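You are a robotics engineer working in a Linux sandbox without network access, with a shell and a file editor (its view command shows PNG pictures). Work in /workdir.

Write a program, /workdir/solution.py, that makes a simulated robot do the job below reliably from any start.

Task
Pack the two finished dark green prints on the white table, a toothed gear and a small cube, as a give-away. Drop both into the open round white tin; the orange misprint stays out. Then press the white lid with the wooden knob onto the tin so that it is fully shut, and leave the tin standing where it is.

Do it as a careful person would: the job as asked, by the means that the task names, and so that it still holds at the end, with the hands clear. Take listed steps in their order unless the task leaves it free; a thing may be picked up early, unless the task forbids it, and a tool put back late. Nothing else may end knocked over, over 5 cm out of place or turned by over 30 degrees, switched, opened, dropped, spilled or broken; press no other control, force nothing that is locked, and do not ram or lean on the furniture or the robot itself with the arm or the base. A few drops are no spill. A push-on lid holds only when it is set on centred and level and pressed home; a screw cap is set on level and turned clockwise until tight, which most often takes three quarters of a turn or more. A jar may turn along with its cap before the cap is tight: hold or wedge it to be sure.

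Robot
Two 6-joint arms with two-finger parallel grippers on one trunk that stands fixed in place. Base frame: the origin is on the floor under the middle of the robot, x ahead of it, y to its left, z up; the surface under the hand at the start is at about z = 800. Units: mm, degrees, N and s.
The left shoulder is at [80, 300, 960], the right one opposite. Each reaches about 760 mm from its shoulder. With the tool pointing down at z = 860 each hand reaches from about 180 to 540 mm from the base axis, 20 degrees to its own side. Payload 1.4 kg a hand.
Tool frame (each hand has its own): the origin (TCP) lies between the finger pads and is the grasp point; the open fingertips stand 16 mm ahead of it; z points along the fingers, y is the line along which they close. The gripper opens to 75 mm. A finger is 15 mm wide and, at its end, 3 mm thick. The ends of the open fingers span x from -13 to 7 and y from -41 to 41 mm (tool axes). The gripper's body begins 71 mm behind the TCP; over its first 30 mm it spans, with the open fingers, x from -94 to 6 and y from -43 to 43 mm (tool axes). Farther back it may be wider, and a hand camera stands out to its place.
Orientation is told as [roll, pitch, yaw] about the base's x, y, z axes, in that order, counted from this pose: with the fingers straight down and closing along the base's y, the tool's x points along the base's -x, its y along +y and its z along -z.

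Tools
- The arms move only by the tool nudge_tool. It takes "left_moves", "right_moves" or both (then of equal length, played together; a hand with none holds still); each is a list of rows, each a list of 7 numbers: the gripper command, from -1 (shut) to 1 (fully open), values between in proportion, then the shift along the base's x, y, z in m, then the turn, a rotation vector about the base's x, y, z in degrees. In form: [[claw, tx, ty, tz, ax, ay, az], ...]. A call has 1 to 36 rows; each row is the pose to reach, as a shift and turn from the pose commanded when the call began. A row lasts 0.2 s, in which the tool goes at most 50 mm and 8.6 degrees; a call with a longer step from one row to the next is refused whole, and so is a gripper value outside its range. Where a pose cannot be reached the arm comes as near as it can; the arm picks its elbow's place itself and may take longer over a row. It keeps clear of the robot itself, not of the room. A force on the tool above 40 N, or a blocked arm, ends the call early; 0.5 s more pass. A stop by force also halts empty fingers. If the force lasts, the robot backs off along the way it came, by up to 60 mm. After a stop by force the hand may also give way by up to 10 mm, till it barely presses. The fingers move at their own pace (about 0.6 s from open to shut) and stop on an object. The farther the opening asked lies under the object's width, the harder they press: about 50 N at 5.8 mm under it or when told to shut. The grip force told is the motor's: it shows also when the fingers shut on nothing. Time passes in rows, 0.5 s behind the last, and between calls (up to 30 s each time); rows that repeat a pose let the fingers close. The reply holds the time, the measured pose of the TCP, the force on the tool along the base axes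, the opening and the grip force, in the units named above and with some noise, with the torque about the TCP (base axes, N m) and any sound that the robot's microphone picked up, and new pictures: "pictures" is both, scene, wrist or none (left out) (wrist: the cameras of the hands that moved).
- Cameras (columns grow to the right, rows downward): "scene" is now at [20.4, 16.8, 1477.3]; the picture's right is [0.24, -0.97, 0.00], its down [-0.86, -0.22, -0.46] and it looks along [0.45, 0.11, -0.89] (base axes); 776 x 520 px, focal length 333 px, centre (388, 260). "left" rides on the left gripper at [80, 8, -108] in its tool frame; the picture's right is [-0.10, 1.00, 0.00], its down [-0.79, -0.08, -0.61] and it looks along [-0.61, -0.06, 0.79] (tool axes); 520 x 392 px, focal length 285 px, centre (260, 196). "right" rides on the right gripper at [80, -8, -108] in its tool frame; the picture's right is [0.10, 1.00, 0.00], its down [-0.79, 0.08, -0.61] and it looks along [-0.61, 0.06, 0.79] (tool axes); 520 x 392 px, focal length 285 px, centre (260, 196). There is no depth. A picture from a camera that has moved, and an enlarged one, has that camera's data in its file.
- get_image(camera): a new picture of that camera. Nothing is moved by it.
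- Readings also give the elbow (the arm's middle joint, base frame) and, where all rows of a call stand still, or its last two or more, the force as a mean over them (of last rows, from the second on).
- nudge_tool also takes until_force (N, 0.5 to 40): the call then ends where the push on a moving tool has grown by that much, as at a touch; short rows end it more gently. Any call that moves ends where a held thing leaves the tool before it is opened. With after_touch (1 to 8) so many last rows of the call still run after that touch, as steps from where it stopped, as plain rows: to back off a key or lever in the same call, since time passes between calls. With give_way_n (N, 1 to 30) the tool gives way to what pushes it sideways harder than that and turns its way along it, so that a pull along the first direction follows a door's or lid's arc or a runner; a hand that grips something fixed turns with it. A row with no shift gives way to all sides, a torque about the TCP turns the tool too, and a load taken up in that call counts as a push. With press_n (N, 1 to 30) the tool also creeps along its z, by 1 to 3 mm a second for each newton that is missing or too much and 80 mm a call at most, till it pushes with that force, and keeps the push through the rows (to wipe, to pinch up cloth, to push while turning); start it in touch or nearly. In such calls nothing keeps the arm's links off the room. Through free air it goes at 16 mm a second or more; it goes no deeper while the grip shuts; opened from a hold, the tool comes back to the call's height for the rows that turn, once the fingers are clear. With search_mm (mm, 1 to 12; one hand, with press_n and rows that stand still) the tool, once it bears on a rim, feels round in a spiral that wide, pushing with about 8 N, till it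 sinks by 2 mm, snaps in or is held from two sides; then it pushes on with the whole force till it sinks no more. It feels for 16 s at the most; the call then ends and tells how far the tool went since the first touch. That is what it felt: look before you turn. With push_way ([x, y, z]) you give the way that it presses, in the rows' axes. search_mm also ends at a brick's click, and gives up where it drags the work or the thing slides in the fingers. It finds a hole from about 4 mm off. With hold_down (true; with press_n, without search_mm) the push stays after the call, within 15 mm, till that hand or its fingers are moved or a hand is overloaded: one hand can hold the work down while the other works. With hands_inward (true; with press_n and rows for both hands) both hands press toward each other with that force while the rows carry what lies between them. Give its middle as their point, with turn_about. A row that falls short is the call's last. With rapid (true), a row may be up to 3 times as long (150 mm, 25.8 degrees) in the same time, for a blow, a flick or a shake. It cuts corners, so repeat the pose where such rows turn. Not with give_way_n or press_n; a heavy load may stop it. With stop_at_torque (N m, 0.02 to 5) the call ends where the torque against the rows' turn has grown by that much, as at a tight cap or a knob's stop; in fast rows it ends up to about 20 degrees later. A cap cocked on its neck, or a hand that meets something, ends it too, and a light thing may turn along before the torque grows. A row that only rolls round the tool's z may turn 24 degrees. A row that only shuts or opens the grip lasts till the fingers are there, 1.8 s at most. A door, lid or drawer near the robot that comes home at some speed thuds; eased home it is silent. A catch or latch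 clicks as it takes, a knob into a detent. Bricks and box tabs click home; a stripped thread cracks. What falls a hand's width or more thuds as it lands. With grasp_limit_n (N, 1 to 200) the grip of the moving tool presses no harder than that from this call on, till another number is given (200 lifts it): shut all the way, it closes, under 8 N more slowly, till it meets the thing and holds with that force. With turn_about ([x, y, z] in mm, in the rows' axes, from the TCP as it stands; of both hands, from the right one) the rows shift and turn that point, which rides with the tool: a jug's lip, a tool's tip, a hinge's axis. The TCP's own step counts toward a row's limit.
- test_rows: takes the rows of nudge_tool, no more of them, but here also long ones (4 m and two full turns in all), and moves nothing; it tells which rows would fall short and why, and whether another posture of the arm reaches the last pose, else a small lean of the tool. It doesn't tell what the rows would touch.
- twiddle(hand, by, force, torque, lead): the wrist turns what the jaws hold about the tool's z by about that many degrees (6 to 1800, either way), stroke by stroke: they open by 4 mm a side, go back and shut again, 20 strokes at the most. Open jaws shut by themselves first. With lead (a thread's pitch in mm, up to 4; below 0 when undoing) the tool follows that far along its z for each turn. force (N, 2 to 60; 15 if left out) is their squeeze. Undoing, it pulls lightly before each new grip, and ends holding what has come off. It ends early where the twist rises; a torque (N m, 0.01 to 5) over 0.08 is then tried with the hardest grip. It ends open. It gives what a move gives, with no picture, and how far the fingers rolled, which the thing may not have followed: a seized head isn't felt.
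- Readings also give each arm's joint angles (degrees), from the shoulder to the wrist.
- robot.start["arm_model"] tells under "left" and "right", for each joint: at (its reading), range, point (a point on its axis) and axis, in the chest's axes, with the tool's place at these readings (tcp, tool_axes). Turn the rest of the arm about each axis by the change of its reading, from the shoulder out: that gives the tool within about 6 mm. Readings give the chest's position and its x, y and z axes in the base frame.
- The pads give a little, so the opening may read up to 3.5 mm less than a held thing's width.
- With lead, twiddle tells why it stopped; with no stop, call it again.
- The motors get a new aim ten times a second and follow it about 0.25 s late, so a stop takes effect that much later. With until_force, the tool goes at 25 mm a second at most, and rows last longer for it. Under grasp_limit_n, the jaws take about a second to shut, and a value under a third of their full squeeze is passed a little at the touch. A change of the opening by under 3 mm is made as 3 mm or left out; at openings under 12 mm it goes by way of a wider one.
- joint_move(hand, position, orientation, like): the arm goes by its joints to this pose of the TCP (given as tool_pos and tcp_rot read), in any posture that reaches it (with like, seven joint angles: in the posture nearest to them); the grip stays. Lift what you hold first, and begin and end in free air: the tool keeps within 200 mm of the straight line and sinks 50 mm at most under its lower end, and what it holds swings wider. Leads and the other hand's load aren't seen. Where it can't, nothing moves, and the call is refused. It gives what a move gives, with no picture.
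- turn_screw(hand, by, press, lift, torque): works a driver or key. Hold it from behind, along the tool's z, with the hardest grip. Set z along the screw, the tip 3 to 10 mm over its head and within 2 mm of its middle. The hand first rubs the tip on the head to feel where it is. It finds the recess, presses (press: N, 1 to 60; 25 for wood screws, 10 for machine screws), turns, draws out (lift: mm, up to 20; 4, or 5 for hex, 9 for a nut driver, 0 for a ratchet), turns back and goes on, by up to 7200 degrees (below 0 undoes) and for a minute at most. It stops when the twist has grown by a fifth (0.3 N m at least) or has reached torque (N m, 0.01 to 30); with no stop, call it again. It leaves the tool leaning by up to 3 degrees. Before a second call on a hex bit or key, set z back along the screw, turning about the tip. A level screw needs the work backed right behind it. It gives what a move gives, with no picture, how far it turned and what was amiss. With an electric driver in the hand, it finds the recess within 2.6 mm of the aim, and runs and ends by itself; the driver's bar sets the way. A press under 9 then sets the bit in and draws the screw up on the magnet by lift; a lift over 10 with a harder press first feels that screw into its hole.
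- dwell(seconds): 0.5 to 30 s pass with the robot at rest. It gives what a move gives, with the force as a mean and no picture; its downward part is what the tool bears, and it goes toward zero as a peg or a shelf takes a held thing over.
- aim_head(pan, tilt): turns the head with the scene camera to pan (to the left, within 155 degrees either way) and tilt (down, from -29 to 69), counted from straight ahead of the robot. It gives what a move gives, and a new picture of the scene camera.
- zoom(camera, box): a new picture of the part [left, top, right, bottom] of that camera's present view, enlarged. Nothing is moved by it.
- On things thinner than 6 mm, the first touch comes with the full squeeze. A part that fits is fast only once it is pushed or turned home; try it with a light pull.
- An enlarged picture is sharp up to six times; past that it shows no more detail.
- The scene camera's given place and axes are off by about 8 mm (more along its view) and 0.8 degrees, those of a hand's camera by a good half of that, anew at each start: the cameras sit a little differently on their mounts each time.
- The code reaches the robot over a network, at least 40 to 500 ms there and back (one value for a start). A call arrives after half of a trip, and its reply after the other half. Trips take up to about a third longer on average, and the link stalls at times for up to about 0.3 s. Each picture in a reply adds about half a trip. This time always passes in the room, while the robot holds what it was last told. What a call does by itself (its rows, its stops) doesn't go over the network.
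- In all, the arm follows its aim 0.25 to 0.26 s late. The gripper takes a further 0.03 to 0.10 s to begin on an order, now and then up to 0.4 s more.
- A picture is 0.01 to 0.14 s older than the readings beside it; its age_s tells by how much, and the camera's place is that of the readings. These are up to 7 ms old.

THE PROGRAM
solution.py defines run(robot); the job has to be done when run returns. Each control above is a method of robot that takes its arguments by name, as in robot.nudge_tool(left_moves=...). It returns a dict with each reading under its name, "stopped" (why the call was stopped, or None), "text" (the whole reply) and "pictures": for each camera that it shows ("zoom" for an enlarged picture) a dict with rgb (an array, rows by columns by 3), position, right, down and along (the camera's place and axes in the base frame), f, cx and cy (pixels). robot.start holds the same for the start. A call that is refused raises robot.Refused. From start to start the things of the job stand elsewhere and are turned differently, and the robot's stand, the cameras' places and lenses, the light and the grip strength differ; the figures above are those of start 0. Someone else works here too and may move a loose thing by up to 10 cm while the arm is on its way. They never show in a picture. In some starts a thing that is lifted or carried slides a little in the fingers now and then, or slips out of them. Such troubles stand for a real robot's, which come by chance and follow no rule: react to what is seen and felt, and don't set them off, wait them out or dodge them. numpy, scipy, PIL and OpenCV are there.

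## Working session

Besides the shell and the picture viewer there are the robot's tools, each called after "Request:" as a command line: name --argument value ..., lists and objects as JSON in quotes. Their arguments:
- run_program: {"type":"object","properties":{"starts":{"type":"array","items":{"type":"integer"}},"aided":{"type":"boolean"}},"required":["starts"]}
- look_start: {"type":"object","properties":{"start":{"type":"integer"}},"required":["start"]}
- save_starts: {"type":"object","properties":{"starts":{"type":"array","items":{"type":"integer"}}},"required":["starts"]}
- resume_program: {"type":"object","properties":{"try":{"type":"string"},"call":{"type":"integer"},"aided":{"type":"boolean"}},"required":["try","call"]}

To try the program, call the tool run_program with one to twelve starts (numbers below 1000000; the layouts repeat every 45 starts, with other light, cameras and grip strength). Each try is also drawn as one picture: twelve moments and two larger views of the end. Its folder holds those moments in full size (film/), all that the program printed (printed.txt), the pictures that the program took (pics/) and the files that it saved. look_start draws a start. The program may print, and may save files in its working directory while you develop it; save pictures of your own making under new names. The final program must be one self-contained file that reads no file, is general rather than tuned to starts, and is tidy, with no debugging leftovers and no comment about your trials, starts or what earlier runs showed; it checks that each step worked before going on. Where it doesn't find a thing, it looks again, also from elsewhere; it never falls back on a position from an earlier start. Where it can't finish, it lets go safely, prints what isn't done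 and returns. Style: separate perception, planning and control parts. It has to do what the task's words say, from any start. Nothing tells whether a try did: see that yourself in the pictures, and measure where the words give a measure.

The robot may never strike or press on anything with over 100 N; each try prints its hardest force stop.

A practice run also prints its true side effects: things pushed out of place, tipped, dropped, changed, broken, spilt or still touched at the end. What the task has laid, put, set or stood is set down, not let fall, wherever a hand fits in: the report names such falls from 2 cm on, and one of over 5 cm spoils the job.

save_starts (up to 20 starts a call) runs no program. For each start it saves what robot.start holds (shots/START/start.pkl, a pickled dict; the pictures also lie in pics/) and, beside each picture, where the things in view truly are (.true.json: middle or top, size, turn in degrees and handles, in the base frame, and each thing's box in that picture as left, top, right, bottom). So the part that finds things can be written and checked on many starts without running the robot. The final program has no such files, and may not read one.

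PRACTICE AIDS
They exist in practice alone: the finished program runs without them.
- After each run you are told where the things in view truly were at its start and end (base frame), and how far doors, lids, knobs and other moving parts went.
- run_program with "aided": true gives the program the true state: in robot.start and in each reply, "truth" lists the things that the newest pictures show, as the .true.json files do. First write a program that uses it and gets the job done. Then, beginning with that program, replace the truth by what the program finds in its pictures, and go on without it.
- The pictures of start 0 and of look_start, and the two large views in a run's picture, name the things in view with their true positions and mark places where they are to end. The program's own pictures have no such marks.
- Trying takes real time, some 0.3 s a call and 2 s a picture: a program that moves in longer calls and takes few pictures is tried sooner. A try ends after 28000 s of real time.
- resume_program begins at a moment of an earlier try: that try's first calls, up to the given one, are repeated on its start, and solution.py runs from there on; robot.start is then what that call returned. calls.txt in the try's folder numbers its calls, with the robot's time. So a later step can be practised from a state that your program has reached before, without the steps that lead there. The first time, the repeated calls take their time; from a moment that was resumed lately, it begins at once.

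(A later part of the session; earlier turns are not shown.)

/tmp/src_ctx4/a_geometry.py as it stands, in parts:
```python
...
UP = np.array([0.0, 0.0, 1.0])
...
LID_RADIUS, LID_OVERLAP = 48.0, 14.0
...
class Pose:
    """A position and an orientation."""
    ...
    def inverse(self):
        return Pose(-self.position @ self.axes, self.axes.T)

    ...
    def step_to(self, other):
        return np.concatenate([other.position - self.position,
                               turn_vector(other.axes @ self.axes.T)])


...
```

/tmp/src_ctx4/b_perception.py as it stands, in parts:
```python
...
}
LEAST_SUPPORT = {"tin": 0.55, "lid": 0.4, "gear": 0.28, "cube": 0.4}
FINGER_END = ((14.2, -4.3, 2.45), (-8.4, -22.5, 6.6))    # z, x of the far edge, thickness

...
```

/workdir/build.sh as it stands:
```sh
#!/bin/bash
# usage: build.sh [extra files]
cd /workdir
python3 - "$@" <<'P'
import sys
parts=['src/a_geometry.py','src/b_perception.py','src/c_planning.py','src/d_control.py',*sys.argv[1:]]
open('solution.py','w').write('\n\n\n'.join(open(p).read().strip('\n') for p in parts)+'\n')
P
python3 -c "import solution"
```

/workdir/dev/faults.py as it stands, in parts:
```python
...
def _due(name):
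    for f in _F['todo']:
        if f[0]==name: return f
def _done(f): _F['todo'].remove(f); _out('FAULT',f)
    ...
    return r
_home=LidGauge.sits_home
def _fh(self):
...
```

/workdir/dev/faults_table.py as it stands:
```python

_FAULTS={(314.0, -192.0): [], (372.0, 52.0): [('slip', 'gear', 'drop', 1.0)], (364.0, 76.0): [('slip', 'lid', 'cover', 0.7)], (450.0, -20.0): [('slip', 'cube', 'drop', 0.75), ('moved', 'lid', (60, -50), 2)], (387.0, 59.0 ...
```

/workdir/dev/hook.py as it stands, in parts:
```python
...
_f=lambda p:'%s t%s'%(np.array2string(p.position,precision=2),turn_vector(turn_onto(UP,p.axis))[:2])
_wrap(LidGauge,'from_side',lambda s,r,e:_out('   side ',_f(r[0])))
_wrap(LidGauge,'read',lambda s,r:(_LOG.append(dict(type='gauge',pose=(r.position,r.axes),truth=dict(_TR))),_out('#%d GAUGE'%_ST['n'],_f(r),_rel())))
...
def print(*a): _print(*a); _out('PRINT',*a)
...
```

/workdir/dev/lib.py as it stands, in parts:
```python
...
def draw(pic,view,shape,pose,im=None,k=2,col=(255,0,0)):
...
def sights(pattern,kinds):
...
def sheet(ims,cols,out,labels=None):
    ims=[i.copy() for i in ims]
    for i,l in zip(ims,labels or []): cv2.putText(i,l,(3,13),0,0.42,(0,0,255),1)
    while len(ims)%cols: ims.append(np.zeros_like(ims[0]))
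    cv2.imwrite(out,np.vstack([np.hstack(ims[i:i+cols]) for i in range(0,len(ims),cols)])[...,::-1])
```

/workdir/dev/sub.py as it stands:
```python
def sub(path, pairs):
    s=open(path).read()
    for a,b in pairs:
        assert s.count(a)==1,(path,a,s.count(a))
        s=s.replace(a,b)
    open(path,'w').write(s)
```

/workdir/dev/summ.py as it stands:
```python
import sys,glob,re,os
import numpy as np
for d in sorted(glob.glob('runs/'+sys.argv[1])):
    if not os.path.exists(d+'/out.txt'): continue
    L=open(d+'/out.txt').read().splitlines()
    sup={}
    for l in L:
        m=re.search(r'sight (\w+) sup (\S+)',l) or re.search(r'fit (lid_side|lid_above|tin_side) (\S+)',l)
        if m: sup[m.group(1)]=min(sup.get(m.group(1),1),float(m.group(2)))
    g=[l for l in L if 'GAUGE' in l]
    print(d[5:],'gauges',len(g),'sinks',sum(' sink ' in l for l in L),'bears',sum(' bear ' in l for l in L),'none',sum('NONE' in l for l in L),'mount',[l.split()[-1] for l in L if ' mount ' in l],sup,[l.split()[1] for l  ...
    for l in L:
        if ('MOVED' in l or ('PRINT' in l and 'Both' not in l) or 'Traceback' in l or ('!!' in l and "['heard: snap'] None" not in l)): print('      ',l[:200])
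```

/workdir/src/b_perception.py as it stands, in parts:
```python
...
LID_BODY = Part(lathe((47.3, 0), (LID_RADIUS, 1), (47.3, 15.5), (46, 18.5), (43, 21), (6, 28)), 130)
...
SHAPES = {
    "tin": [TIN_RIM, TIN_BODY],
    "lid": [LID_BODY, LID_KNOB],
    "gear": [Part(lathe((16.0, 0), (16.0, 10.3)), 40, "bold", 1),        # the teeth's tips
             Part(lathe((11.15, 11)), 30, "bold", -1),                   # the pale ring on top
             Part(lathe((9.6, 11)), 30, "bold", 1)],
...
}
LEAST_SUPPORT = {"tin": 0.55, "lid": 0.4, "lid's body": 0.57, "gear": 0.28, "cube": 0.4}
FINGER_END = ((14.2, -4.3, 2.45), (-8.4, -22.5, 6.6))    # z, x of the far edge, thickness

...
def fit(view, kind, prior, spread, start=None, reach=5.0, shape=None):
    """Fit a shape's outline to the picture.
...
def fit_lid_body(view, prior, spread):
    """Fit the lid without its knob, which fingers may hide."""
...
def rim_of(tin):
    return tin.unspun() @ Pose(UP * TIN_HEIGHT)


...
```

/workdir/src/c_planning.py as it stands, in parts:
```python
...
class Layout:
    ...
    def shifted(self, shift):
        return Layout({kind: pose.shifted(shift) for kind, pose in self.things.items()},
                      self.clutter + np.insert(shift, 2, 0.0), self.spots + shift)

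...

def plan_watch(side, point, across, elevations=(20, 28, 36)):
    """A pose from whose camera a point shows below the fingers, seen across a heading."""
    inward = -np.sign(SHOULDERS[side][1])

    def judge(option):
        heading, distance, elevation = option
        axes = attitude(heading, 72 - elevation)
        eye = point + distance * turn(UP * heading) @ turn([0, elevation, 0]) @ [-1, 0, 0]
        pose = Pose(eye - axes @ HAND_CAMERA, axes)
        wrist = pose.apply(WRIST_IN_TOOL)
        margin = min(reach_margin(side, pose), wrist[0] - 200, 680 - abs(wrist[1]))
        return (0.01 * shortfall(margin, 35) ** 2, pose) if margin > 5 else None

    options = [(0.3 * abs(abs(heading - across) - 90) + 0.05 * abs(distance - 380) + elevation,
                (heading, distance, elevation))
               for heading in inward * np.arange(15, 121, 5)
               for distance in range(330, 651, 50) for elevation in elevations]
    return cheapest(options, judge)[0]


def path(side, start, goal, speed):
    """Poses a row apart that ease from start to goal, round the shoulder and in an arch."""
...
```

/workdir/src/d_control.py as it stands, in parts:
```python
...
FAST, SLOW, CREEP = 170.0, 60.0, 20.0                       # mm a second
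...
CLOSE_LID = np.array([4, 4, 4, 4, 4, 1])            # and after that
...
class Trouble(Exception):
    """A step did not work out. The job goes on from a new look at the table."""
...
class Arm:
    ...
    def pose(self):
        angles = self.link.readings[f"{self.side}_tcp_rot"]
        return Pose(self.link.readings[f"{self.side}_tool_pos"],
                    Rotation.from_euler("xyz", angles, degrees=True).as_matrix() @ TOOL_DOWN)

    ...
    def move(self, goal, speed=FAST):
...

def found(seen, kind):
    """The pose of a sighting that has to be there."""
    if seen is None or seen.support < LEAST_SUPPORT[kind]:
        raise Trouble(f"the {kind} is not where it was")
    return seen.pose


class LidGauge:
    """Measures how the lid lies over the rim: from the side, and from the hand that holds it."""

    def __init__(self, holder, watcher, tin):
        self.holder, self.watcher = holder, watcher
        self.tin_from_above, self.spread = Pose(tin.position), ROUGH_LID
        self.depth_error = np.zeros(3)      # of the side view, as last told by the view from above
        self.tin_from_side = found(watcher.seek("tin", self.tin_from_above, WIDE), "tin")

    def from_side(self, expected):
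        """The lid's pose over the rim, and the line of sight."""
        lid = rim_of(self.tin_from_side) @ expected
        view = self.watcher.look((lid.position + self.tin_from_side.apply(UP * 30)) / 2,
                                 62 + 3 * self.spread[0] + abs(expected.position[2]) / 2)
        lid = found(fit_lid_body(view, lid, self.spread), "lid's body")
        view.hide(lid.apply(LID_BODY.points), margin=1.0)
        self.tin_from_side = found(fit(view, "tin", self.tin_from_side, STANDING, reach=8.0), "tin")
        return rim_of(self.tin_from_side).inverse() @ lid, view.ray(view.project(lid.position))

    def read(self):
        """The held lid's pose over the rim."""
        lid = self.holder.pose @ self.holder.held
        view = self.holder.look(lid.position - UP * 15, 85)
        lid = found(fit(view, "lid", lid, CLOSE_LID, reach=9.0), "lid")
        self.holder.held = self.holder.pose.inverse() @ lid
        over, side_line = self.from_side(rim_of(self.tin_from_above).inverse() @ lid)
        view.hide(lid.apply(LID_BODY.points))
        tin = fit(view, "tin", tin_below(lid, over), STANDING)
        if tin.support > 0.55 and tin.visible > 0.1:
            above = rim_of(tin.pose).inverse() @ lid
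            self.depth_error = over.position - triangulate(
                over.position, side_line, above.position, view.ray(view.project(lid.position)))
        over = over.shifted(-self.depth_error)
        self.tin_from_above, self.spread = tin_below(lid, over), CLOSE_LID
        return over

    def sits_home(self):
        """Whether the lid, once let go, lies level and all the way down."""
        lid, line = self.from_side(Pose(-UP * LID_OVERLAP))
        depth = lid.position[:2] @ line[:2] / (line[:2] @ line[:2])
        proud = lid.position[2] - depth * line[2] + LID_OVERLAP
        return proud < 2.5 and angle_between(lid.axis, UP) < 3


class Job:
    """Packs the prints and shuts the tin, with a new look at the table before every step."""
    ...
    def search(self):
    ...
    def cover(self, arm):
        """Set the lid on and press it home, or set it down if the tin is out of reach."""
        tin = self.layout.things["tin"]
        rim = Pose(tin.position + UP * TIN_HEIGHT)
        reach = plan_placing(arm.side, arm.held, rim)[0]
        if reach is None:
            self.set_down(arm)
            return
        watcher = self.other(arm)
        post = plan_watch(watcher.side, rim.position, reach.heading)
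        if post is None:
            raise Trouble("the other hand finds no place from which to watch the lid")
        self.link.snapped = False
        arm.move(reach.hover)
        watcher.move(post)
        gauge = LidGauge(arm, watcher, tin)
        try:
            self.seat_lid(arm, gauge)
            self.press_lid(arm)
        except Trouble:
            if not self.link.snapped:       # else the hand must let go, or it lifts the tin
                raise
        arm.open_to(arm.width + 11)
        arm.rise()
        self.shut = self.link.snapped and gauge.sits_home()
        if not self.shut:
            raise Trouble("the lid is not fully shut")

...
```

```bash
cd /workdir; python3 dev/summ.py '021*' | grep -v "MOVED.*, 8[012][0-9].0\] tilt"; tail -32 runs/021_start3045/out.txt | cut -c1-200; cat > dev/vls.py <<'E'
exec(open('/workdir/dev/lib.py').read())
S=[c for c in sights(sys.argv[1],['lid_side'])][-3:]
ims=[]
for c in S:
    v=c['view']; im=draw(c['pic'],v,[LID_BODY],c['seen'],k=1); ims.append(im); print(c['n'],c['support'],c['spread'])
sheet(ims,3,'/tmp/s.png')
E
python3 dev/vls.py 021_start3045
```

```text
021_start3037 gauges 6 sinks 3 bears 5 none 0 mount ['0.67', '0.67', '0.67'] {'gear': 0.72, 'tin': 0.72, 'cube': 0.95, 'lid': 0.57, 'lid_above': 0.67, 'lid_side': 0.71, 'tin_side': 0.72} ['True']
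021_start3038 gauges 3 sinks 2 bears 3 none 0 mount ['0.73', '0.73', '0.73'] {'gear': 0.71, 'tin': 0.79, 'cube': 0.93, 'lid': 0.6, 'lid_above': 0.67, 'lid_side': 0.66, 'tin_side': 0.72} ['True']
021_start3039 gauges 3 sinks 2 bears 5 none 0 mount ['0.66', '0.66', '0.57'] {'gear': 0.73, 'tin': 0.79, 'cube': 0.93, 'lid': 0.58, 'lid_above': 0.63, 'lid_side': 0.67, 'tin_side': 0.78} ['True']
021_start3040 gauges 5 sinks 2 bears 3 none 0 mount ['0.64', '0.64', '0.64'] {'gear': 0.73, 'tin': 0.74, 'cube': 0.87, 'lid': 0.54, 'lid_above': 0.45, 'lid_side': 0.63, 'tin_side': 0.77} ['True']
021_start3041 gauges 6 sinks 2 bears 3 none 0 mount ['0.68', '0.62', '0.68'] {'gear': 0.67, 'tin': 0.73, 'cube': 0.93, 'lid': 0.52, 'lid_above': 0.56, 'lid_side': 0.73, 'tin_side': 0.78} ['True']
021_start3042 gauges 4 sinks 2 bears 2 none 0 mount ['0.66', '0.66', '0.59'] {'gear': 0.68, 'tin': 0.72, 'cube': 0.84, 'lid': 0.66, 'lid_above': 0.57, 'lid_side': 0.6, 'tin_side': 0.78} ['True']
021_start3043 gauges 4 sinks 2 bears 5 none 0 mount ['0.65', '0.65', '0.65'] {'gear': 0.78, 'tin': 0.79, 'cube': 0.95, 'lid': 0.65, 'lid_above': 0.7, 'lid_side': 0.73, 'tin_side': 0.78} ['True']
021_start3044 gauges 2 sinks 2 bears 3 none 0 mount ['0.64', '0.64', '0.64'] {'gear': 0.75, 'tin': 0.75, 'cube': 0.92, 'lid': 0.67, 'lid_above': 0.65, 'lid_side': 0.7, 'tin_side': 0.75} ['True']
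021_start3045 gauges 6 sinks 2 bears 2 none 0 mount ['0.64', '0.64', '0.64'] {'gear': 0.76, 'tin': 0.8, 'cube': 0.93, 'lid': 0.67, 'lid_above': 0.71, 'lid_side': 0.55, 'tin_side': 0.78} []
       PRINT Trying again: the lid's body is not where it was.
021_start3046 gauges 3 sinks 2 bears 6 none 0 mount ['0.68', '0.68', '0.65'] {'gear': 0.71, 'tin': 0.67, 'cube': 0.93, 'lid': 0.58, 'lid_above': 0.59, 'lid_side': 0.66, 'tin_side': 0.77} ['True']
021_start3047 gauges 3 sinks 2 bears 4 none 0 mount ['0.66', '0.66', '0.68'] {'gear': 0.75, 'tin': 0.73, 'cube': 0.94, 'lid': 0.56, 'lid_above': 0.63, 'lid_side': 0.74, 'tin_side': 0.79} ['True']
021_start3073 gauges 6 sinks 2 bears 2 none 0 mount ['0.65', '0.65', '0.69'] {'gear': 0.75, 'tin': 0.76, 'cube': 0.85, 'lid': 0.74, 'lid_above': 0.56, 'lid_side': 0.69, 'tin_side': 0.77} ['True']
  #88 come_down miss [ 1.3  0.3 -0.  -0.1 -0.   0.1] elbow 107
     fit lid_above 0.71 0.85 [-0.1  0.3  0.3  0.8  1.3 -0.2]
     fit lid_side 0.85 1.00 [-0.2 -0.7 -0.5 -0.8 -1.2  0.1]
     fit tin_side 0.81 0.60 [ 0.1 -0.2  0.  -0.1 -0.1  0.1]
   side  [-1.44 -0.71  5.78] t[0.3 0.2]
     fit tin_above 0.81 0.24 [ 0.5  0.1 -0.1  0.3 -0.5  0.2]
   above [-1.27 -0.5   5.86]
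#90 GAUGE [-1.34 -0.47  5.7 ] t[0.3 0.2] true [-1.  0.  5.] tilt 1
  #91 come_down miss [-0.5  0.3  1.7  0.  -0.1 -0. ] elbow 107
  #92 come_down miss [-0.  -0.1 -2.1  0.1  0.2 -0.1] elbow 107
     fit lid_above 0.73 0.85 [ 0.1 -0.1 -0.6 -0.7 -1.3  0. ]
     fit lid_side 0.85 1.00 [ 0.  -0.5  0.9  0.7  1.4  0.3]
     fit tin_side 0.79 0.62 [ 0.1 -0.3  0.1 -0.1  0.  -0. ]
   side  [-0.34 -0.61  8.45] t[-0.  -0.2]
     fit tin_above 0.86 0.26 [-0.7  0.7  2.1  0.7 -0.2  0. ]
   above [ 0.61 -0.34  6.34]
#94 GAUGE [-0.09  0.02  8.25] t[-0.  -0.2] true [0. 1. 7.] tilt 1
  #95 sink 15.3 moved [  0.6   0.2 -17.    0.    0.1  -0. ] true [ 0.  0. -9.] tilt 1 tin [416. 153. 800.]
  #96 sink 7.0 moved [ 1.4 -1.  -3.3 -0.2 -0.5 -0.1] true [  1.  -1. -13.] tilt 1 tin [417. 153. 800.]
  !! call 97 ['heard: snap'] None
  #97 bear 2 True miss [ 0.4 -1.2  1.5 -0.2  0.1  0. ] F [1.2, -0.4, 3.3] lid [418. 153. 845.] 1 tin [418. 153. 800.]
  #98 bear 0.7 True miss [-0.4 -0.8 -0.1  0.   0.1 -0.1] F [-1.7, -0.7, 3.0] lid [418. 153. 845.] 1 tin [418. 153. 800.]
  #100 rise left d 36 at [400.9 156.4 931.4] miss [1.7 0.1 0.2 0.  0.1 0. ] F [0.7, -0.1, -2.1] w 30.5
     fit lid_side 0.55 1.00 [ 2.2 -0.4  1.3 -0.5 -0.1  0.1]
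PRINT Trying again: the lid's body is not where it was.
  #102 park right d 365 at [ 320.8 -419.1  953.2] miss [-0.8 -0.9 -3.2  0.2  0.6 -0.5] F [0.6, -0.1, 1.8] w 75.1
  #103 rise left d 36 at [395.6 159.8 967.8] miss [-0.5  0.3 -1.1 -0.  -0.1 -0.1] F [-0.3, -1.0, -3.3] w 30.5
  #104 park left d 272 at [317.9 420.1 949.5] miss [ 2.1 -0.1  0.5  0.  -0.   0.2] F [-0.2, -1.4, 0.7] w 30.5
   lidlook [458.6 191.7 838. ] (0.62, array([420.4, 175.3, 857.3]), 1)
   lidlook [494.7 386.4 838. ] None
#107 survey {'lid': (array([420.4, 175.3]), array([ 2.4, 22.3])), 'tin': (array([427.7, 180.2]), array([ 9.7, 27.2]))} 45
PRINT Both prints are packed and the tin is shut.
90 0.8484912760350616 [4 4 4 4 4 1]
94 0.848369060328228 [4 4 4 4 4 1]
101 0.552663963078519 [4 4 4 4 4 1]
```

View /tmp/s.png

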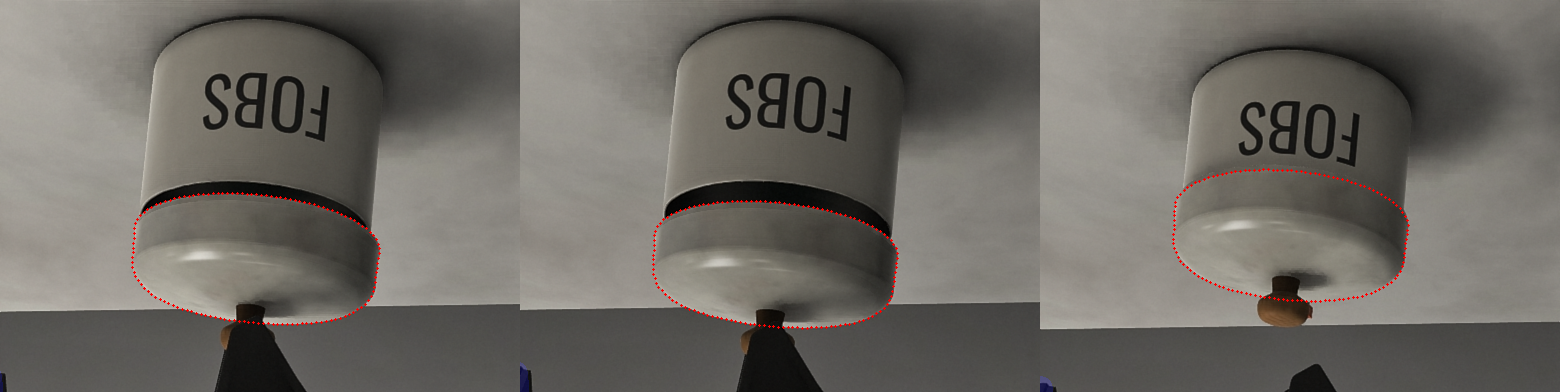

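```bash
cd /workdir; cat > dev/vla.py <<'E'
exec(open('/workdir/dev/lib.py').read())
S=[c for r in sys.argv[1:] for c in sorted(sights(r,['lid_above']),key=lambda c:c['support'])[:2]]
ims=[]
for c in S:
    v=c['view']; v.hidden[:]=0; im=draw(c['pic'],v,SHAPES['lid'],c['seen'],k=1); ims.append(im); print(c['n'],c['support'],c['prior'].step_to(c['seen']))
sheet(ims,2,'/tmp/s.png')
E
python3 dev/vla.py 021_start3040 020_start3034
```

```text
80 0.44575879629926607 [ 0.34  0.98 -0.33  1.67  0.01 -0.36]
84 0.5395406801038277 [-0.34 -0.56 -0.24 -1.71  0.   -0.13]
77 0.4686095769470597 [ 0.05 -0.07 -0.08 -1.    1.42  0.12]
80 0.538455446548262 [ 0.18  0.04 -0.4   1.   -1.58  0.36]
```

View /tmp/s.png

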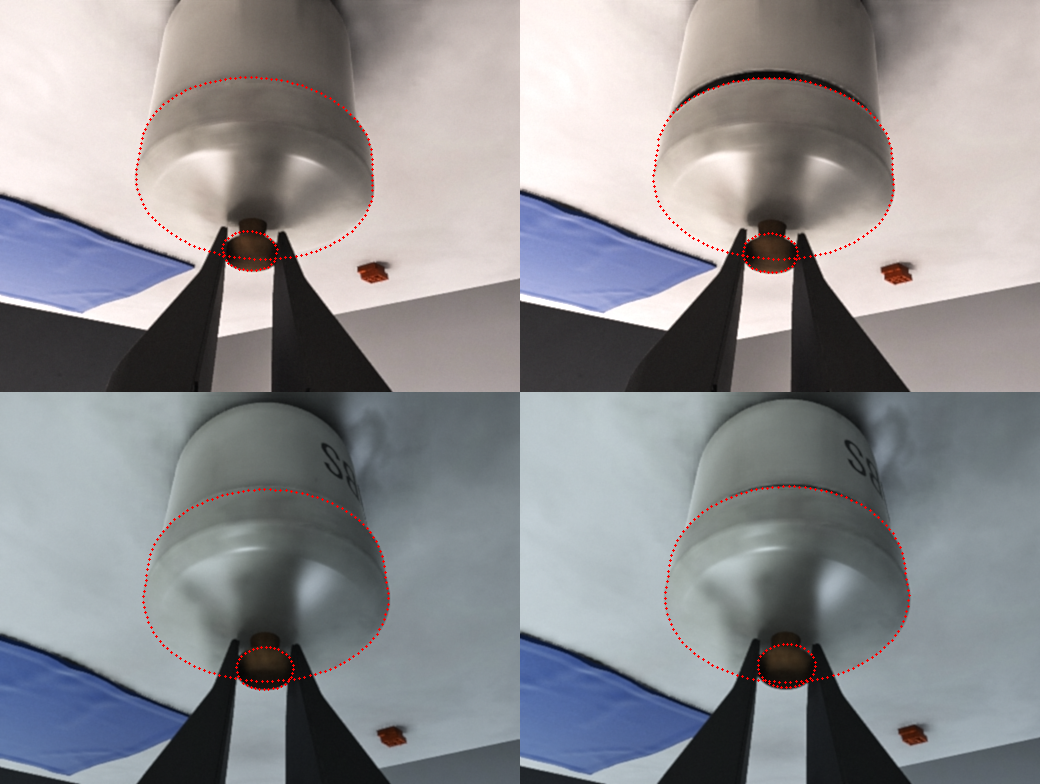

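```bash
cd /workdir; python3 - <<'E'
import sys; sys.path.insert(0,'dev')
from sub import sub
sub('src/b_perception.py',[
('''LEAST_SUPPORT = {"tin": 0.55, "lid": 0.4, "lid's body": 0.57, "gear": 0.28, "cube": 0.4}
''','''LEAST_SUPPORT = {"tin": 0.55, "lid": 0.4, "gear": 0.28, "cube": 0.4}
''')])
sub('src/d_control.py',[
('''def found(seen, kind):
''','''def found(seen, kind, least_support=None):
'''),
('''seen.support < LEAST_SUPPORT[kind]:
        raise''','''seen.support < (least_support or LEAST_SUPPORT[kind]):
        raise'''),
('''    """Measures how the lid lies over the rim: from the side, and from the hand that holds it."""
''','''    """Measures how the lid lies over the rim: from the side, and from the hand that holds it."""

    CLEAR, FAINT = 0.62, 0.3        # least support of the lid's outline: off the tin's wall, on it
'''),
('''    def from_side(self, expected):
''','''    def from_side(self, expected, least_support):
'''),
('''found(fit_lid_body(view, lid, self.spread), "lid's body")''','''found(fit_lid_body(view, lid, self.spread), "lid", least_support)'''),
('''found(fit(view, "lid", lid, CLOSE_LID, reach=9.0), "lid")''','''found(fit(view, "lid", lid, CLOSE_LID, reach=9.0), "lid", self.FAINT)'''),
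('''self.from_side(rim_of(self.tin_from_above).inverse() @ lid)''','''self.from_side(rim_of(self.tin_from_above).inverse() @ lid, self.CLEAR)'''),
('''self.from_side(Pose(-UP * LID_OVERLAP))''','''self.from_side(Pose(-UP * LID_OVERLAP), self.FAINT)'''),
])
E
sed -i "s/_wrap(LidGauge,'from_side',lambda s,r,e:/_wrap(LidGauge,'from_side',lambda s,r,*e:/" dev/hook.py
awk 'length>100{print FILENAME":"FNR": "length}' src/*
cat > dev/t_lowside.py <<'E'
import glob,re
v=[]
for f in sorted(glob.glob('runs/0[12][0-9]_*/out.txt')):
    if f<'runs/012' or '018_start43' in f: continue
    s=None
    for l in open(f):
        m=re.search(r'fit lid_side (\S+)',l)
        if m: s=float(m.group(1))
        if 'GAUGE' in l: v.append((s,f[5:-8],l.strip()[:90]))
print(len(v)); [print(x) for x in sorted(v)[:8]]
E
python3 dev/t_lowside.py
```

```text
451
(0.66, '013_start105', '#95 GAUGE [1.09 0.93 7.33] t[ 0.9 -1.6] true [0. 0. 7.] tilt 1')
(0.67, '019_start3013', '#73 GAUGE [-10.95  -0.55  54.44] t[-2.8 -4.6] true [-13.   1.  52.] tilt 5')
(0.68, '013_start105', '#91 GAUGE [0.07 1.   9.66] t[-1.2  0.6] true [ 0.  1. 10.] tilt 1')
(0.69, '012_start14', '#82 GAUGE [-1.3  -0.56  0.49] t[-0.   0.3] true [-1. -1.  0.] tilt 1')
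(0.7, '013_start113', '#96 GAUGE [0.15 0.28 6.43] t[ 0.8 -0.7] true [-1.  0.  7.] tilt 1')
(0.72, '013_start113', '#77 GAUGE [ 0.95 -0.55  5.63] t[ 0.6 -0.7] true [1. 0. 6.] tilt 1')
(0.72, '013_start113', '#89 GAUGE [-0.09  0.79  5.8 ] t[-0.2  0.1] true [-1.  1.  7.] tilt 1')
(0.73, '013_start113', '#80 GAUGE [-0.54  0.05  5.82] t[-0.1  0.3] true [0. 1. 6.] tilt 1')
```

```bash
cd /workdir; python3 - <<'E'
import sys; sys.path.insert(0,'dev')
from sub import sub
sub('src/d_control.py',[
('CLEAR, FAINT = 0.62, 0.3        #','CLEAR, FAINT = 0.6, 0.3         #'),
('''        post = plan_watch(watcher.side, rim.position, reach.heading)
''','''        elevations = (20, 28, 36) if self.tries_with_grip == 1 else (30, 36)    # then from higher
        post = plan_watch(watcher.side, rim.position, reach.heading, elevations)
'''),
])
sub('src/c_planning.py',[('def plan_watch(side, point, across, elevations=(20, 28, 36)):','def plan_watch(side, point, across, elevations):')])
s=open('dev/faults.py').read()
if 'gaugefail' not in s:
    s=s.replace("_home=LidGauge.sits_home","""_rd=LidGauge.read
def _fr(self):
    f=_due('gaugefail')
    if f: _done(f); raise Trouble('injected gauge failure')
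    r=_rd(self); f=_due('gaugehigh')
    if f:
        self.n=getattr(self,'n',0)+1
        r=Pose((0,0,6.))
        _done(f)
    return r
LidGauge.read=_fr
_cl=Job.centre_lid
def _fcl(self,arm,gauge):
    f=_due('air')
    if f: _done(f); arm.move(arm.pose.shifted(UP*25),SLOW); return 6.0
    return _cl(self,arm,gauge)
Job.centre_lid=_fcl
_home=LidGauge.sits_home""")
    open('dev/faults.py','w').write(s)
E
awk 'length>100{print FILENAME":"FNR": "length}' src/*
python3 dev/mkfaults.py "{33:[('gaugefail',)], 35:[('gaugefail',),('gaugefail',)], 36:[('air',)], 37:[('gaugefail',)], 38:[('gaugefail',)], 39:[('slip','lid','cover',0.3)], 40:[('slip','gear','drop',0.3)], 41:[('slip','cube','drop',0.2)], 42:[('air',)], 44:[('moved','tin',(-60,60),2)], 0:[('gaugefail',)], 2:[('slip','lid','centre_lid',0.5)]}"; ./build.sh dev/hook.py dev/faults_table.py dev/faults.py
```

```text
(no output)
```

Request:
run_program --starts '[33,35,36,37,38,39,40,41,42,44,0,2]' --aided true

```text
start 33: the program ran to its end; ended at 199 s after 112 calls; force stops 0; side effects: none; picture: runs/022_start33/film.png
truly, at the start (base frame, mm): printed gear middle [351.0, 231.0, 805.0], turned -161.0 degrees; gift tin middle [460.0, 161.0, 830.0], turned -119.0 degrees; test block middle [549.0, 216.0, 810.0], turned 80.0 degrees; misprinted test block middle [499.0, 371.0, 807.0], turned 90.0 degrees; lid middle [440.0, -160.0, 822.0], turned 90.0 degrees
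truly, at the end (base frame, mm): printed gear middle [466.0, 158.0, 809.0], turned -166.0 degrees; gift tin middle [460.0, 159.0, 830.0], turned -119.0 degrees; test block middle [462.0, 156.0, 825.0], turned 67.0 degrees; misprinted test block middle [499.0, 371.0, 807.0], turned 90.0 degrees; lid middle [460.0, 159.0, 868.0], turned 122.0 degrees
Trying again: injected gauge failure.
Both prints are packed and the tin is shut.

start 35: the program ran to its end; ended at 320 s after 161 calls; force stops 0; side effects: none; picture: runs/022_start35/film.png
truly, at the start (base frame, mm): printed gear middle [382.0, 62.0, 805.0], turned 18.0 degrees; gift tin middle [423.0, -51.0, 830.0], turned 0.0 degrees; test block middle [464.0, 165.0, 810.0], turned -27.0 degrees; misprinted test block middle [485.0, 262.0, 807.0], turned 90.0 degrees; lid middle [540.0, -160.0, 822.0], turned 90.0 degrees
truly, at the end (base frame, mm): gift tin middle [423.0, -52.0, 830.0], turned 0.0 degrees; test block middle [424.0, -56.0, 825.0], turned -44.0 degrees; misprinted test block middle [485.0, 262.0, 807.0], turned 90.0 degrees; lid middle [423.0, -52.0, 868.0], turned 127.0 degrees
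Trying again: injected gauge failure.
Trying again: injected gauge failure.
Both prints are packed and the tin is shut.

start 36: the program ran to its end; ended at 189 s after 109 calls; force stops 0; side effects: none; picture: runs/022_start36/film.png
truly, at the start (base frame, mm): printed gear middle [375.0, 183.0, 805.0], turned -86.0 degrees; gift tin middle [457.0, 60.0, 830.0], turned -62.0 degrees; test block middle [627.0, 124.0, 810.0], turned 111.0 degrees; lid middle [440.0, -260.0, 822.0], turned 90.0 degrees; misprinted test block middle [499.0, 291.0, 807.0], turned 90.0 degrees
truly, at the end (base frame, mm): printed gear middle [456.0, 56.0, 809.0], turned -98.0 degrees; gift tin middle [457.0, 59.0, 830.0], turned -62.0 degrees; misprinted test block middle [499.0, 291.0, 807.0], turned 90.0 degrees; lid middle [457.0, 59.0, 868.0], turned 126.0 degrees
Trying again: the lid finds no rim under it.
Both prints are packed and the tin is shut.

start 37: the program ran to its end; ended at 201 s after 95 calls; force stops 0; side effects: none; picture: runs/022_start37/film.png
truly, at the start (base frame, mm): printed gear middle [481.0, 357.0, 805.0], turned 109.0 degrees; gift tin middle [453.0, 33.0, 830.0], turned -84.0 degrees; test block middle [632.0, 302.0, 810.0], turned -17.0 degrees; lid middle [490.0, -160.0, 822.0], turned 90.0 degrees; misprinted test block middle [549.0, 333.0, 807.0], turned 90.0 degrees
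truly, at the end (base frame, mm): gift tin middle [454.0, 33.0, 830.0], turned -84.0 degrees; test block middle [450.0, 31.0, 825.0], turned -32.0 degrees; misprinted test block middle [549.0, 333.0, 807.0], turned 90.0 degrees; lid middle [454.0, 33.0, 868.0], turned 112.0 degrees
Trying again: injected gauge failure.
Both prints are packed and the tin is shut.

start 38: the program ran to its end; ended at 202 s after 99 calls; force stops 0; side effects: none; picture: runs/022_start38/film.png
truly, at the start (base frame, mm): printed gear middle [358.0, 178.0, 805.0], turned -58.0 degrees; gift tin middle [485.0, 4.0, 830.0], turned 83.0 degrees; test block middle [514.0, 137.0, 810.0], turned -37.0 degrees; misprinted test block middle [432.0, 262.0, 807.0], turned 90.0 degrees; lid middle [440.0, -160.0, 822.0], turned 90.0 degrees
truly, at the end (base frame, mm): printed gear middle [495.0, -1.0, 809.0], turned -72.0 degrees; gift tin middle [485.0, 4.0, 830.0], turned 83.0 degrees; test block middle [498.0, -6.0, 825.0], turned -41.0 degrees; misprinted test block middle [432.0, 262.0, 807.0], turned 90.0 degrees
Trying again: injected gauge failure.
Both prints are packed and the tin is shut.

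start 39: the program ran to its end; ended at 247 s after 138 calls; force stops 0; side effects: none; picture: runs/022_start39/film.png
truly, at the start (base frame, mm): printed gear middle [360.0, 101.0, 805.0], turned -40.0 degrees; gift tin middle [411.0, -54.0, 830.0], turned -85.0 degrees; test block middle [457.0, 70.0, 810.0], turned -125.0 degrees; misprinted test block middle [386.0, 212.0, 807.0], turned 90.0 degrees; lid middle [490.0, -210.0, 822.0], turned 90.0 degrees
truly, at the end (base frame, mm): gift tin middle [411.0, -55.0, 830.0], turned -85.0 degrees; test block middle [412.0, -54.0, 825.0], turned -132.0 degrees; misprinted test block middle [386.0, 212.0, 807.0], turned 90.0 degrees; lid middle [411.0, -55.0, 868.0], turned 94.0 degrees
Trying again: the lid is not in the fingers.
Both prints are packed and the tin is shut.

start 40: the program ran to its end; ended at 205 s after 122 calls; force stops 0; side effects: none; picture: runs/022_start40/film.png
truly, at the start (base frame, mm): printed gear middle [401.0, 235.0, 805.0], turned 121.0 degrees; gift tin middle [468.0, 76.0, 830.0], turned -89.0 degrees; test block middle [633.0, 281.0, 810.0], turned -180.0 degrees; lid middle [440.0, -160.0, 822.0], turned 90.0 degrees; misprinted test block middle [547.0, 262.0, 807.0], turned 90.0 degrees
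truly, at the end (base frame, mm): printed gear middle [473.0, 69.0, 809.0], turned 108.0 degrees; gift tin middle [469.0, 75.0, 830.0], turned -89.0 degrees; test block middle [448.0, 92.0, 815.0], turned -153.0 degrees; misprinted test block middle [547.0, 262.0, 807.0], turned 90.0 degrees; lid middle [469.0, 75.0, 868.0], turned 112.0 degrees
Trying again: the gear is not in the fingers.
Both prints are packed and the tin is shut.

start 41: the program ran to its end; ended at 215 s after 116 calls; force stops 0; side effects: none; picture: runs/022_start41/film.png
truly, at the start (base frame, mm): printed gear middle [405.0, 112.0, 805.0], turned 28.0 degrees; gift tin middle [529.0, -13.0, 830.0], turned -57.0 degrees; test block middle [607.0, 115.0, 810.0], turned -161.0 degrees; misprinted test block middle [549.0, 296.0, 807.0], turned 90.0 degrees; lid middle [490.0, -160.0, 822.0], turned 90.0 degrees
truly, at the end (base frame, mm): printed gear middle [537.0, -7.0, 809.0], turned 8.0 degrees; gift tin middle [529.0, -13.0, 830.0], turned -57.0 degrees; misprinted test block middle [549.0, 296.0, 807.0], turned 90.0 degrees
Trying again: the cube is not in the fingers.
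Both prints are packed and the tin is shut.

start 42: the program ran to its end; ended at 254 s after 117 calls; force stops 0; side effects: none; picture: runs/022_start42/film.png
truly, at the start (base frame, mm): printed gear middle [313.0, 72.0, 805.0], turned 80.0 degrees; gift tin middle [402.0, -63.0, 830.0], turned 5.0 degrees; test block middle [518.0, 104.0, 810.0], turned -47.0 degrees; lid middle [440.0, -210.0, 822.0], turned 90.0 degrees; misprinted test block middle [332.0, 212.0, 807.0], turned 90.0 degrees
truly, at the end (base frame, mm): gift tin middle [400.0, -63.0, 830.0], turned 5.0 degrees; test block middle [400.0, -64.0, 825.0], turned -45.0 degrees; misprinted test block middle [332.0, 212.0, 807.0], turned 90.0 degrees; lid middle [400.0, -63.0, 868.0], turned 111.0 degrees
Trying again: the lid finds no rim under it.
Both prints are packed and the tin is shut.

start 44: the program ran to its end; ended at 213 s after 108 calls; force stops 0; side effects: none; picture: runs/022_start44/film.png
truly, at the start (base frame, mm): printed gear middle [545.0, 139.0, 805.0], turned 53.0 degrees; gift tin middle [442.0, -8.0, 830.0], turned 154.0 degrees; test block middle [605.0, 46.0, 810.0], turned -62.0 degrees; misprinted test block middle [515.0, 262.0, 807.0], turned 90.0 degrees; lid middle [540.0, -160.0, 822.0], turned 90.0 degrees
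truly, at the end (base frame, mm): gift tin middle [442.0, -8.0, 830.0], turned 154.0 degrees; test block middle [437.0, 0.0, 825.0], turned -41.0 degrees; misprinted test block middle [515.0, 262.0, 807.0], turned 90.0 degrees; lid middle [442.0, -8.0, 868.0], turned 112.0 degrees
Trying again: the lid is not where it was.
Both prints are packed and the tin is shut.

start 0: the program ran to its end; ended at 201 s after 108 calls; force stops 0; side effects: none; picture: runs/022_start0/film.png
truly, at the start (base frame, mm): printed gear middle [382.0, 347.0, 805.0], turned 19.0 degrees; gift tin middle [477.0, -11.0, 830.0], turned -15.0 degrees; test block middle [599.0, 91.0, 810.0], turned 126.0 degrees; misprinted test block middle [499.0, 320.0, 807.0], turned 90.0 degrees; lid middle [440.0, -160.0, 822.0], turned 90.0 degrees
truly, at the end (base frame, mm): printed gear middle [479.0, -16.0, 809.0], turned -37.0 degrees; gift tin middle [477.0, -11.0, 830.0], turned -16.0 degrees; misprinted test block middle [499.0, 320.0, 807.0], turned 90.0 degrees; lid middle [477.0, -11.0, 868.0], turned 105.0 degrees
Trying again: injected gauge failure.
Both prints are packed and the tin is shut.

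start 2: the program ran to its end; ended at 249 s after 126 calls; force stops 0; side effects: none; picture: runs/022_start2/film.png
truly, at the start (base frame, mm): printed gear middle [359.0, 95.0, 805.0], turned -154.0 degrees; gift tin middle [475.0, 38.0, 830.0], turned 91.0 degrees; test block middle [501.0, 112.0, 810.0], turned -137.0 degrees; misprinted test block middle [422.0, 262.0, 807.0], turned 90.0 degrees; lid middle [490.0, -160.0, 822.0], turned 90.0 degrees
truly, at the end (base frame, mm): gift tin middle [475.0, 37.0, 830.0], turned 91.0 degrees; test block middle [479.0, 37.0, 825.0], turned -129.0 degrees; misprinted test block middle [422.0, 262.0, 807.0], turned 90.0 degrees; lid middle [475.0, 37.0, 868.0], turned 109.0 degrees
Trying again: the lid is not in the fingers.
Both prints are packed and the tin is shut.
```

```bash
cd /workdir; python3 dev/summ.py '022*' | grep -v "MOVED.*, 8[012][0-9].0\] tilt"; grep "GAUGE\|sink\|PRINT\|PLAN\|HOME" runs/022_start35/out.txt runs/022_start39/out.txt runs/022_start2/out.txt -h | cut -c1-170
```

```text
022_start0 gauges 5 sinks 2 bears 3 none 0 mount ['0.71', '0.71', '0.59'] {'gear': 0.72, 'tin': 0.73, 'cube': 0.92, 'lid': 0.66, 'lid_above': 0.58, 'lid_side': 0.63, 'tin_side': 0.76} ['True']
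       PRINT Trying again: injected gauge failure.
022_start2 gauges 8 sinks 2 bears 3 none 0 mount ['0.64', '0.64', '0.64', '0.64'] {'gear': 0.75, 'tin': 0.67, 'cube': 0.88, 'lid': 0.59, 'lid_above': 0.64, 'lid_side': 0.62, 'tin_side': 0.75} ['True']
       PRINT Trying again: the lid is not in the fingers.
022_start33 gauges 6 sinks 2 bears 3 none 0 mount ['0.66', '0.66', '0.66'] {'gear': 0.76, 'tin': 0.79, 'cube': 0.95, 'lid': 0.65, 'lid_above': 0.72, 'lid_side': 0.65, 'tin_side': 0.78} ['True']
       PRINT Trying again: injected gauge failure.
022_start35 gauges 10 sinks 6 bears 3 none 0 mount ['0.57', '0.57', '0.65', '0.65'] {'gear': 0.75, 'tin': 0.76, 'cube': 0.91, 'lid': 0.5, 'lid_above': 0.61, 'lid_side': 0.66, 'tin_side': 0.79} ['True']
       PRINT Trying again: injected gauge failure.
       PRINT Trying again: injected gauge failure.
022_start36 gauges 4 sinks 4 bears 6 none 0 mount ['0.63', '0.63', '0.66'] {'gear': 0.75, 'tin': 0.76, 'cube': 0.88, 'lid': 0.63, 'lid_above': 0.61, 'lid_side': 0.71, 'tin_side': 0.76} ['True']
       PRINT Trying again: the lid finds no rim under it.
022_start37 gauges 4 sinks 2 bears 3 none 0 mount ['0.64', '0.64', '0.66'] {'gear': 0.76, 'tin': 0.79, 'cube': 0.95, 'lid': 0.77, 'lid_above': 0.59, 'lid_side': 0.64, 'tin_side': 0.77} ['True']
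       PRINT Trying again: injected gauge failure.
022_start38 gauges 3 sinks 2 bears 3 none 0 mount ['0.69', '0.69', '0.61'] {'gear': 0.73, 'tin': 0.67, 'cube': 0.91, 'lid': 0.64, 'lid_above': 0.63, 'lid_side': 0.66, 'tin_side': 0.75} ['True']
       PRINT Trying again: injected gauge failure.
022_start39 gauges 8 sinks 3 bears 4 none 0 mount ['0.63', '0.71', '0.63', '0.63'] {'gear': 0.72, 'tin': 0.75, 'cube': 0.92, 'lid': 0.68, 'lid_above': 0.64, 'lid_side': 0.69, 'tin_side': 0.76} ['True']
         !! call 76 ['heard: thud'] None
       PRINT Trying again: the lid is not in the fingers.
022_start40 gauges 7 sinks 2 bears 2 none 0 mount ['0.63', '0.63', '0.63', '0.63'] {'gear': 0.76, 'tin': 0.76, 'cube': 0.94, 'lid': 0.66, 'lid_above': 0.67, 'lid_side': 0.73, 'tin_side': 0.8} ['True']
         !! call 21 ['heard: thud'] None
       PRINT Trying again: the gear is not in the fingers.
022_start41 gauges 4 sinks 2 bears 4 none 0 mount ['0.65', '0.62', '0.62', '0.65'] {'gear': 0.71, 'tin': 0.78, 'cube': 0.86, 'lid': 0.63, 'lid_above': 0.65, 'lid_side': 0.71, 'tin_side': 0.76} ['True']
       PRINT Trying again: the cube is not in the fingers.
022_start42 gauges 6 sinks 4 bears 7 none 0 mount ['0.67', '0.67', '0.65'] {'gear': 0.75, 'tin': 0.75, 'cube': 0.94, 'lid': 0.66, 'lid_above': 0.58, 'lid_side': 0.65, 'tin_side': 0.77} ['True']
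       PRINT Trying again: the lid finds no rim under it.
022_start44 gauges 5 sinks 2 bears 2 none 0 mount ['0.63', '0.63', '0.64'] {'gear': 0.76, 'tin': 0.59, 'cube': 0.83, 'lid': 0.74, 'lid_above': 0.56, 'lid_side': 0.37, 'tin_side': 0.61} ['True']
       PRINT Trying again: the lid is not where it was.
PLAN gear ('left', -34, 20) true [382.  62. 800.]
PLAN cube ('left', -26, 20) true [464. 165. 800.]
PLAN lid ('right', 17, 25) true [ 540. -160.  800.]
PRINT Trying again: injected gauge failure.
PRINT Trying again: injected gauge failure.
  #88 sink 6.0 moved [ 1.3  0.4 -5.   0.1 -0.2 -0. ] true [ 101. -128.  -55.] tilt 2 tin [423. -51. 800.]
  #89 sink 6.0 moved [ 1.4  0.5 -3.7  0.1 -0.3  0.1] true [ 102. -128.  -59.] tilt 2 tin [423. -51. 800.]
  #90 sink 6.0 moved [ 3.1  0.9 -0.9  0.2 -0.9  0. ] true [ 106. -127.  -59.] tilt 1 tin [423. -51. 800.]
PLAN lid ('right', -4, 20) true [ 530. -178.  800.]
#114 GAUGE [ 0.74 -7.75 42.83] t[-0.8  2.5] true [ 1. -8. 42.] tilt 3
#119 GAUGE [-1.    0.87 11.31] t[-0.6 -0.8] true [-1.  1. 11.] tilt 0
#123 GAUGE [-2.42 -0.07  5.74] t[0.1 0.3] true [-2. -1.  5.] tilt 1
#127 GAUGE [-1.45 -0.37  4.28] t[ 0.1 -0. ] true [-1. -2.  4.] tilt 1
#131 GAUGE [ 0.07 -1.28  5.62] t[-0.1 -0. ] true [ 0. -2.  5.] tilt 1
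#135 GAUGE [ 1.5  -0.55  6.05] t[ 0.  -0.2] true [ 2. -1.  5.] tilt 1
#139 GAUGE [ 0.06 -0.42  6.07] t[-0.1  0.3] true [ 0. -1.  5.] tilt 1
  #140 sink 13.1 moved [ 1.4  0.6 -6.8  0.4 -0.2 -0. ] true [ 2. -1. -1.] tilt 1 tin [423. -51. 800.]
#143 GAUGE [ 2.95 -0.22 18.87] t[-0.9  0.5] true [ 3. -1. 18.] tilt 1
#148 GAUGE [ 1.51 -1.35  5.7 ] t[0.2 0.3] true [ 1. -2.  5.] tilt 1
#151 GAUGE [0.38 0.38 8.  ] t[ 0.  -0.1] true [0. 0. 8.] tilt 1
  #152 sink 15.0 moved [ -0.1   0.2 -15.7   0.1  -0.1   0. ] true [ 0.  0. -8.] tilt 1 tin [423. -52. 800.]
  #153 sink 7.0 moved [ 0.  -0.1 -4.6  0.  -0.  -0.1] true [  0.   0. -13.] tilt 1 tin [423. -52. 800.]
HOME True true [  0.   0. -14.] tilt 0
PRINT Both prints are packed and the tin is shut.
PLAN gear ('right', 52, 20) true [360. 101. 800.]
PLAN cube ('left', -30, 20) true [457.  70. 800.]
PLAN lid ('right', 10, 20) true [ 490. -210.  800.]
PRINT Trying again: the lid is not in the fingers.
PLAN lid ('right', 36, 20) true [ 455. -169.  800.]
#97 GAUGE [ 3.05 -6.47 48.58] t[-2.6  3.6] true [ 5. -7. 47.] tilt 5
#102 GAUGE [-1.36  0.62  8.11] t[-0.2  0.3] true [-1.  0.  7.] tilt 0
#105 GAUGE [0.62 0.26 7.57] t[ 0.2 -0.3] true [ 1. -1.  7.] tilt 1
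  #106 sink 14.6 moved [ 0.9  0.1 -7.8  0.1 -0.  -0.1] true [1. 0. 0.] tilt 1 tin [411. -54. 800.]
#109 GAUGE [ 1.99  0.49 17.18] t[0.2 0.1] true [ 2.  0. 17.] tilt 0
#114 GAUGE [0.79 0.03 5.88] t[-0.1 -0.7] true [ 1. -1.  6.] tilt 0
#118 GAUGE [-0.6   1.23  7.38] t[0.2 0.1] true [0. 0. 7.] tilt 1
#122 GAUGE [-0.22  1.18  6.52] t[ 0.3 -0.3] true [0. 0. 6.] tilt 1
#126 GAUGE [-0.4   0.27  5.31] t[0.2 0.3] true [ 0. -1.  5.] tilt 1
  #127 sink 12.3 moved [ -0.1  -0.1 -10.6   0.1  -0.2  -0.1] true [ 0. -1. -5.] tilt 1 tin [411. -54. 800.]
  #128 sink 7.0 moved [ 0.5  0.2 -7.3  0.1 -0.   0. ] true [  1.   0. -12.] tilt 1 tin [411. -55. 800.]
HOME True true [  0.   0. -14.] tilt 0
PRINT Both prints are packed and the tin is shut.
PLAN gear ('left', -34, 20) true [359.  95. 800.]
PLAN cube ('left', -72, 40) true [501. 112. 800.]
PLAN lid ('right', 18, 30) true [ 490. -160.  800.]
#71 GAUGE [-1.81  4.5  49.51] t[ 0.8 -1.2] true [-2.  3. 48.] tilt 2
PRINT Trying again: the lid is not in the fingers.
PLAN lid ('left', -33, 20) true [475.  38. 847.]
#91 GAUGE [-25.21   1.49  20.57] t[3.1 1.8] true [-23.   2.  20.] tilt 3
#96 GAUGE [ 0.12  0.84 12.38] t[-0.7  0.2] true [ 1.  2. 12.] tilt 2
#100 GAUGE [-0.62 -0.45  4.98] t[-0.5  0.5] true [0. 0. 5.] tilt 1
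#104 GAUGE [-1.02  1.42  4.18] t[0.5 0.2] true [-1.  2.  4.] tilt 1
#108 GAUGE [-1.68 -0.73  5.26] t[-0.1  0.4] true [-1.  0.  5.] tilt 1
#112 GAUGE [-1.3  -0.69  8.3 ] t[ 0.6 -0.6] true [0. 1. 7.] tilt 1
#115 GAUGE [-0.29  1.02  4.19] t[-0.6  0.6] true [1. 2. 4.] tilt 2
  #116 sink 11.2 moved [-0.2 -0.7 -9.7 -0.2  0.  -0.1] true [ 1.  2. -6.] tilt 2 tin [474.  36. 800.]
  #117 sink 7.0 moved [ 0.2 -0.2 -6.5 -0.1 -0.1  0. ] true [  0.   0. -12.] tilt 2 tin [475.  37. 800.]
HOME True true [  0.   0. -14.] tilt 0
PRINT Both prints are packed and the tin is shut.
```

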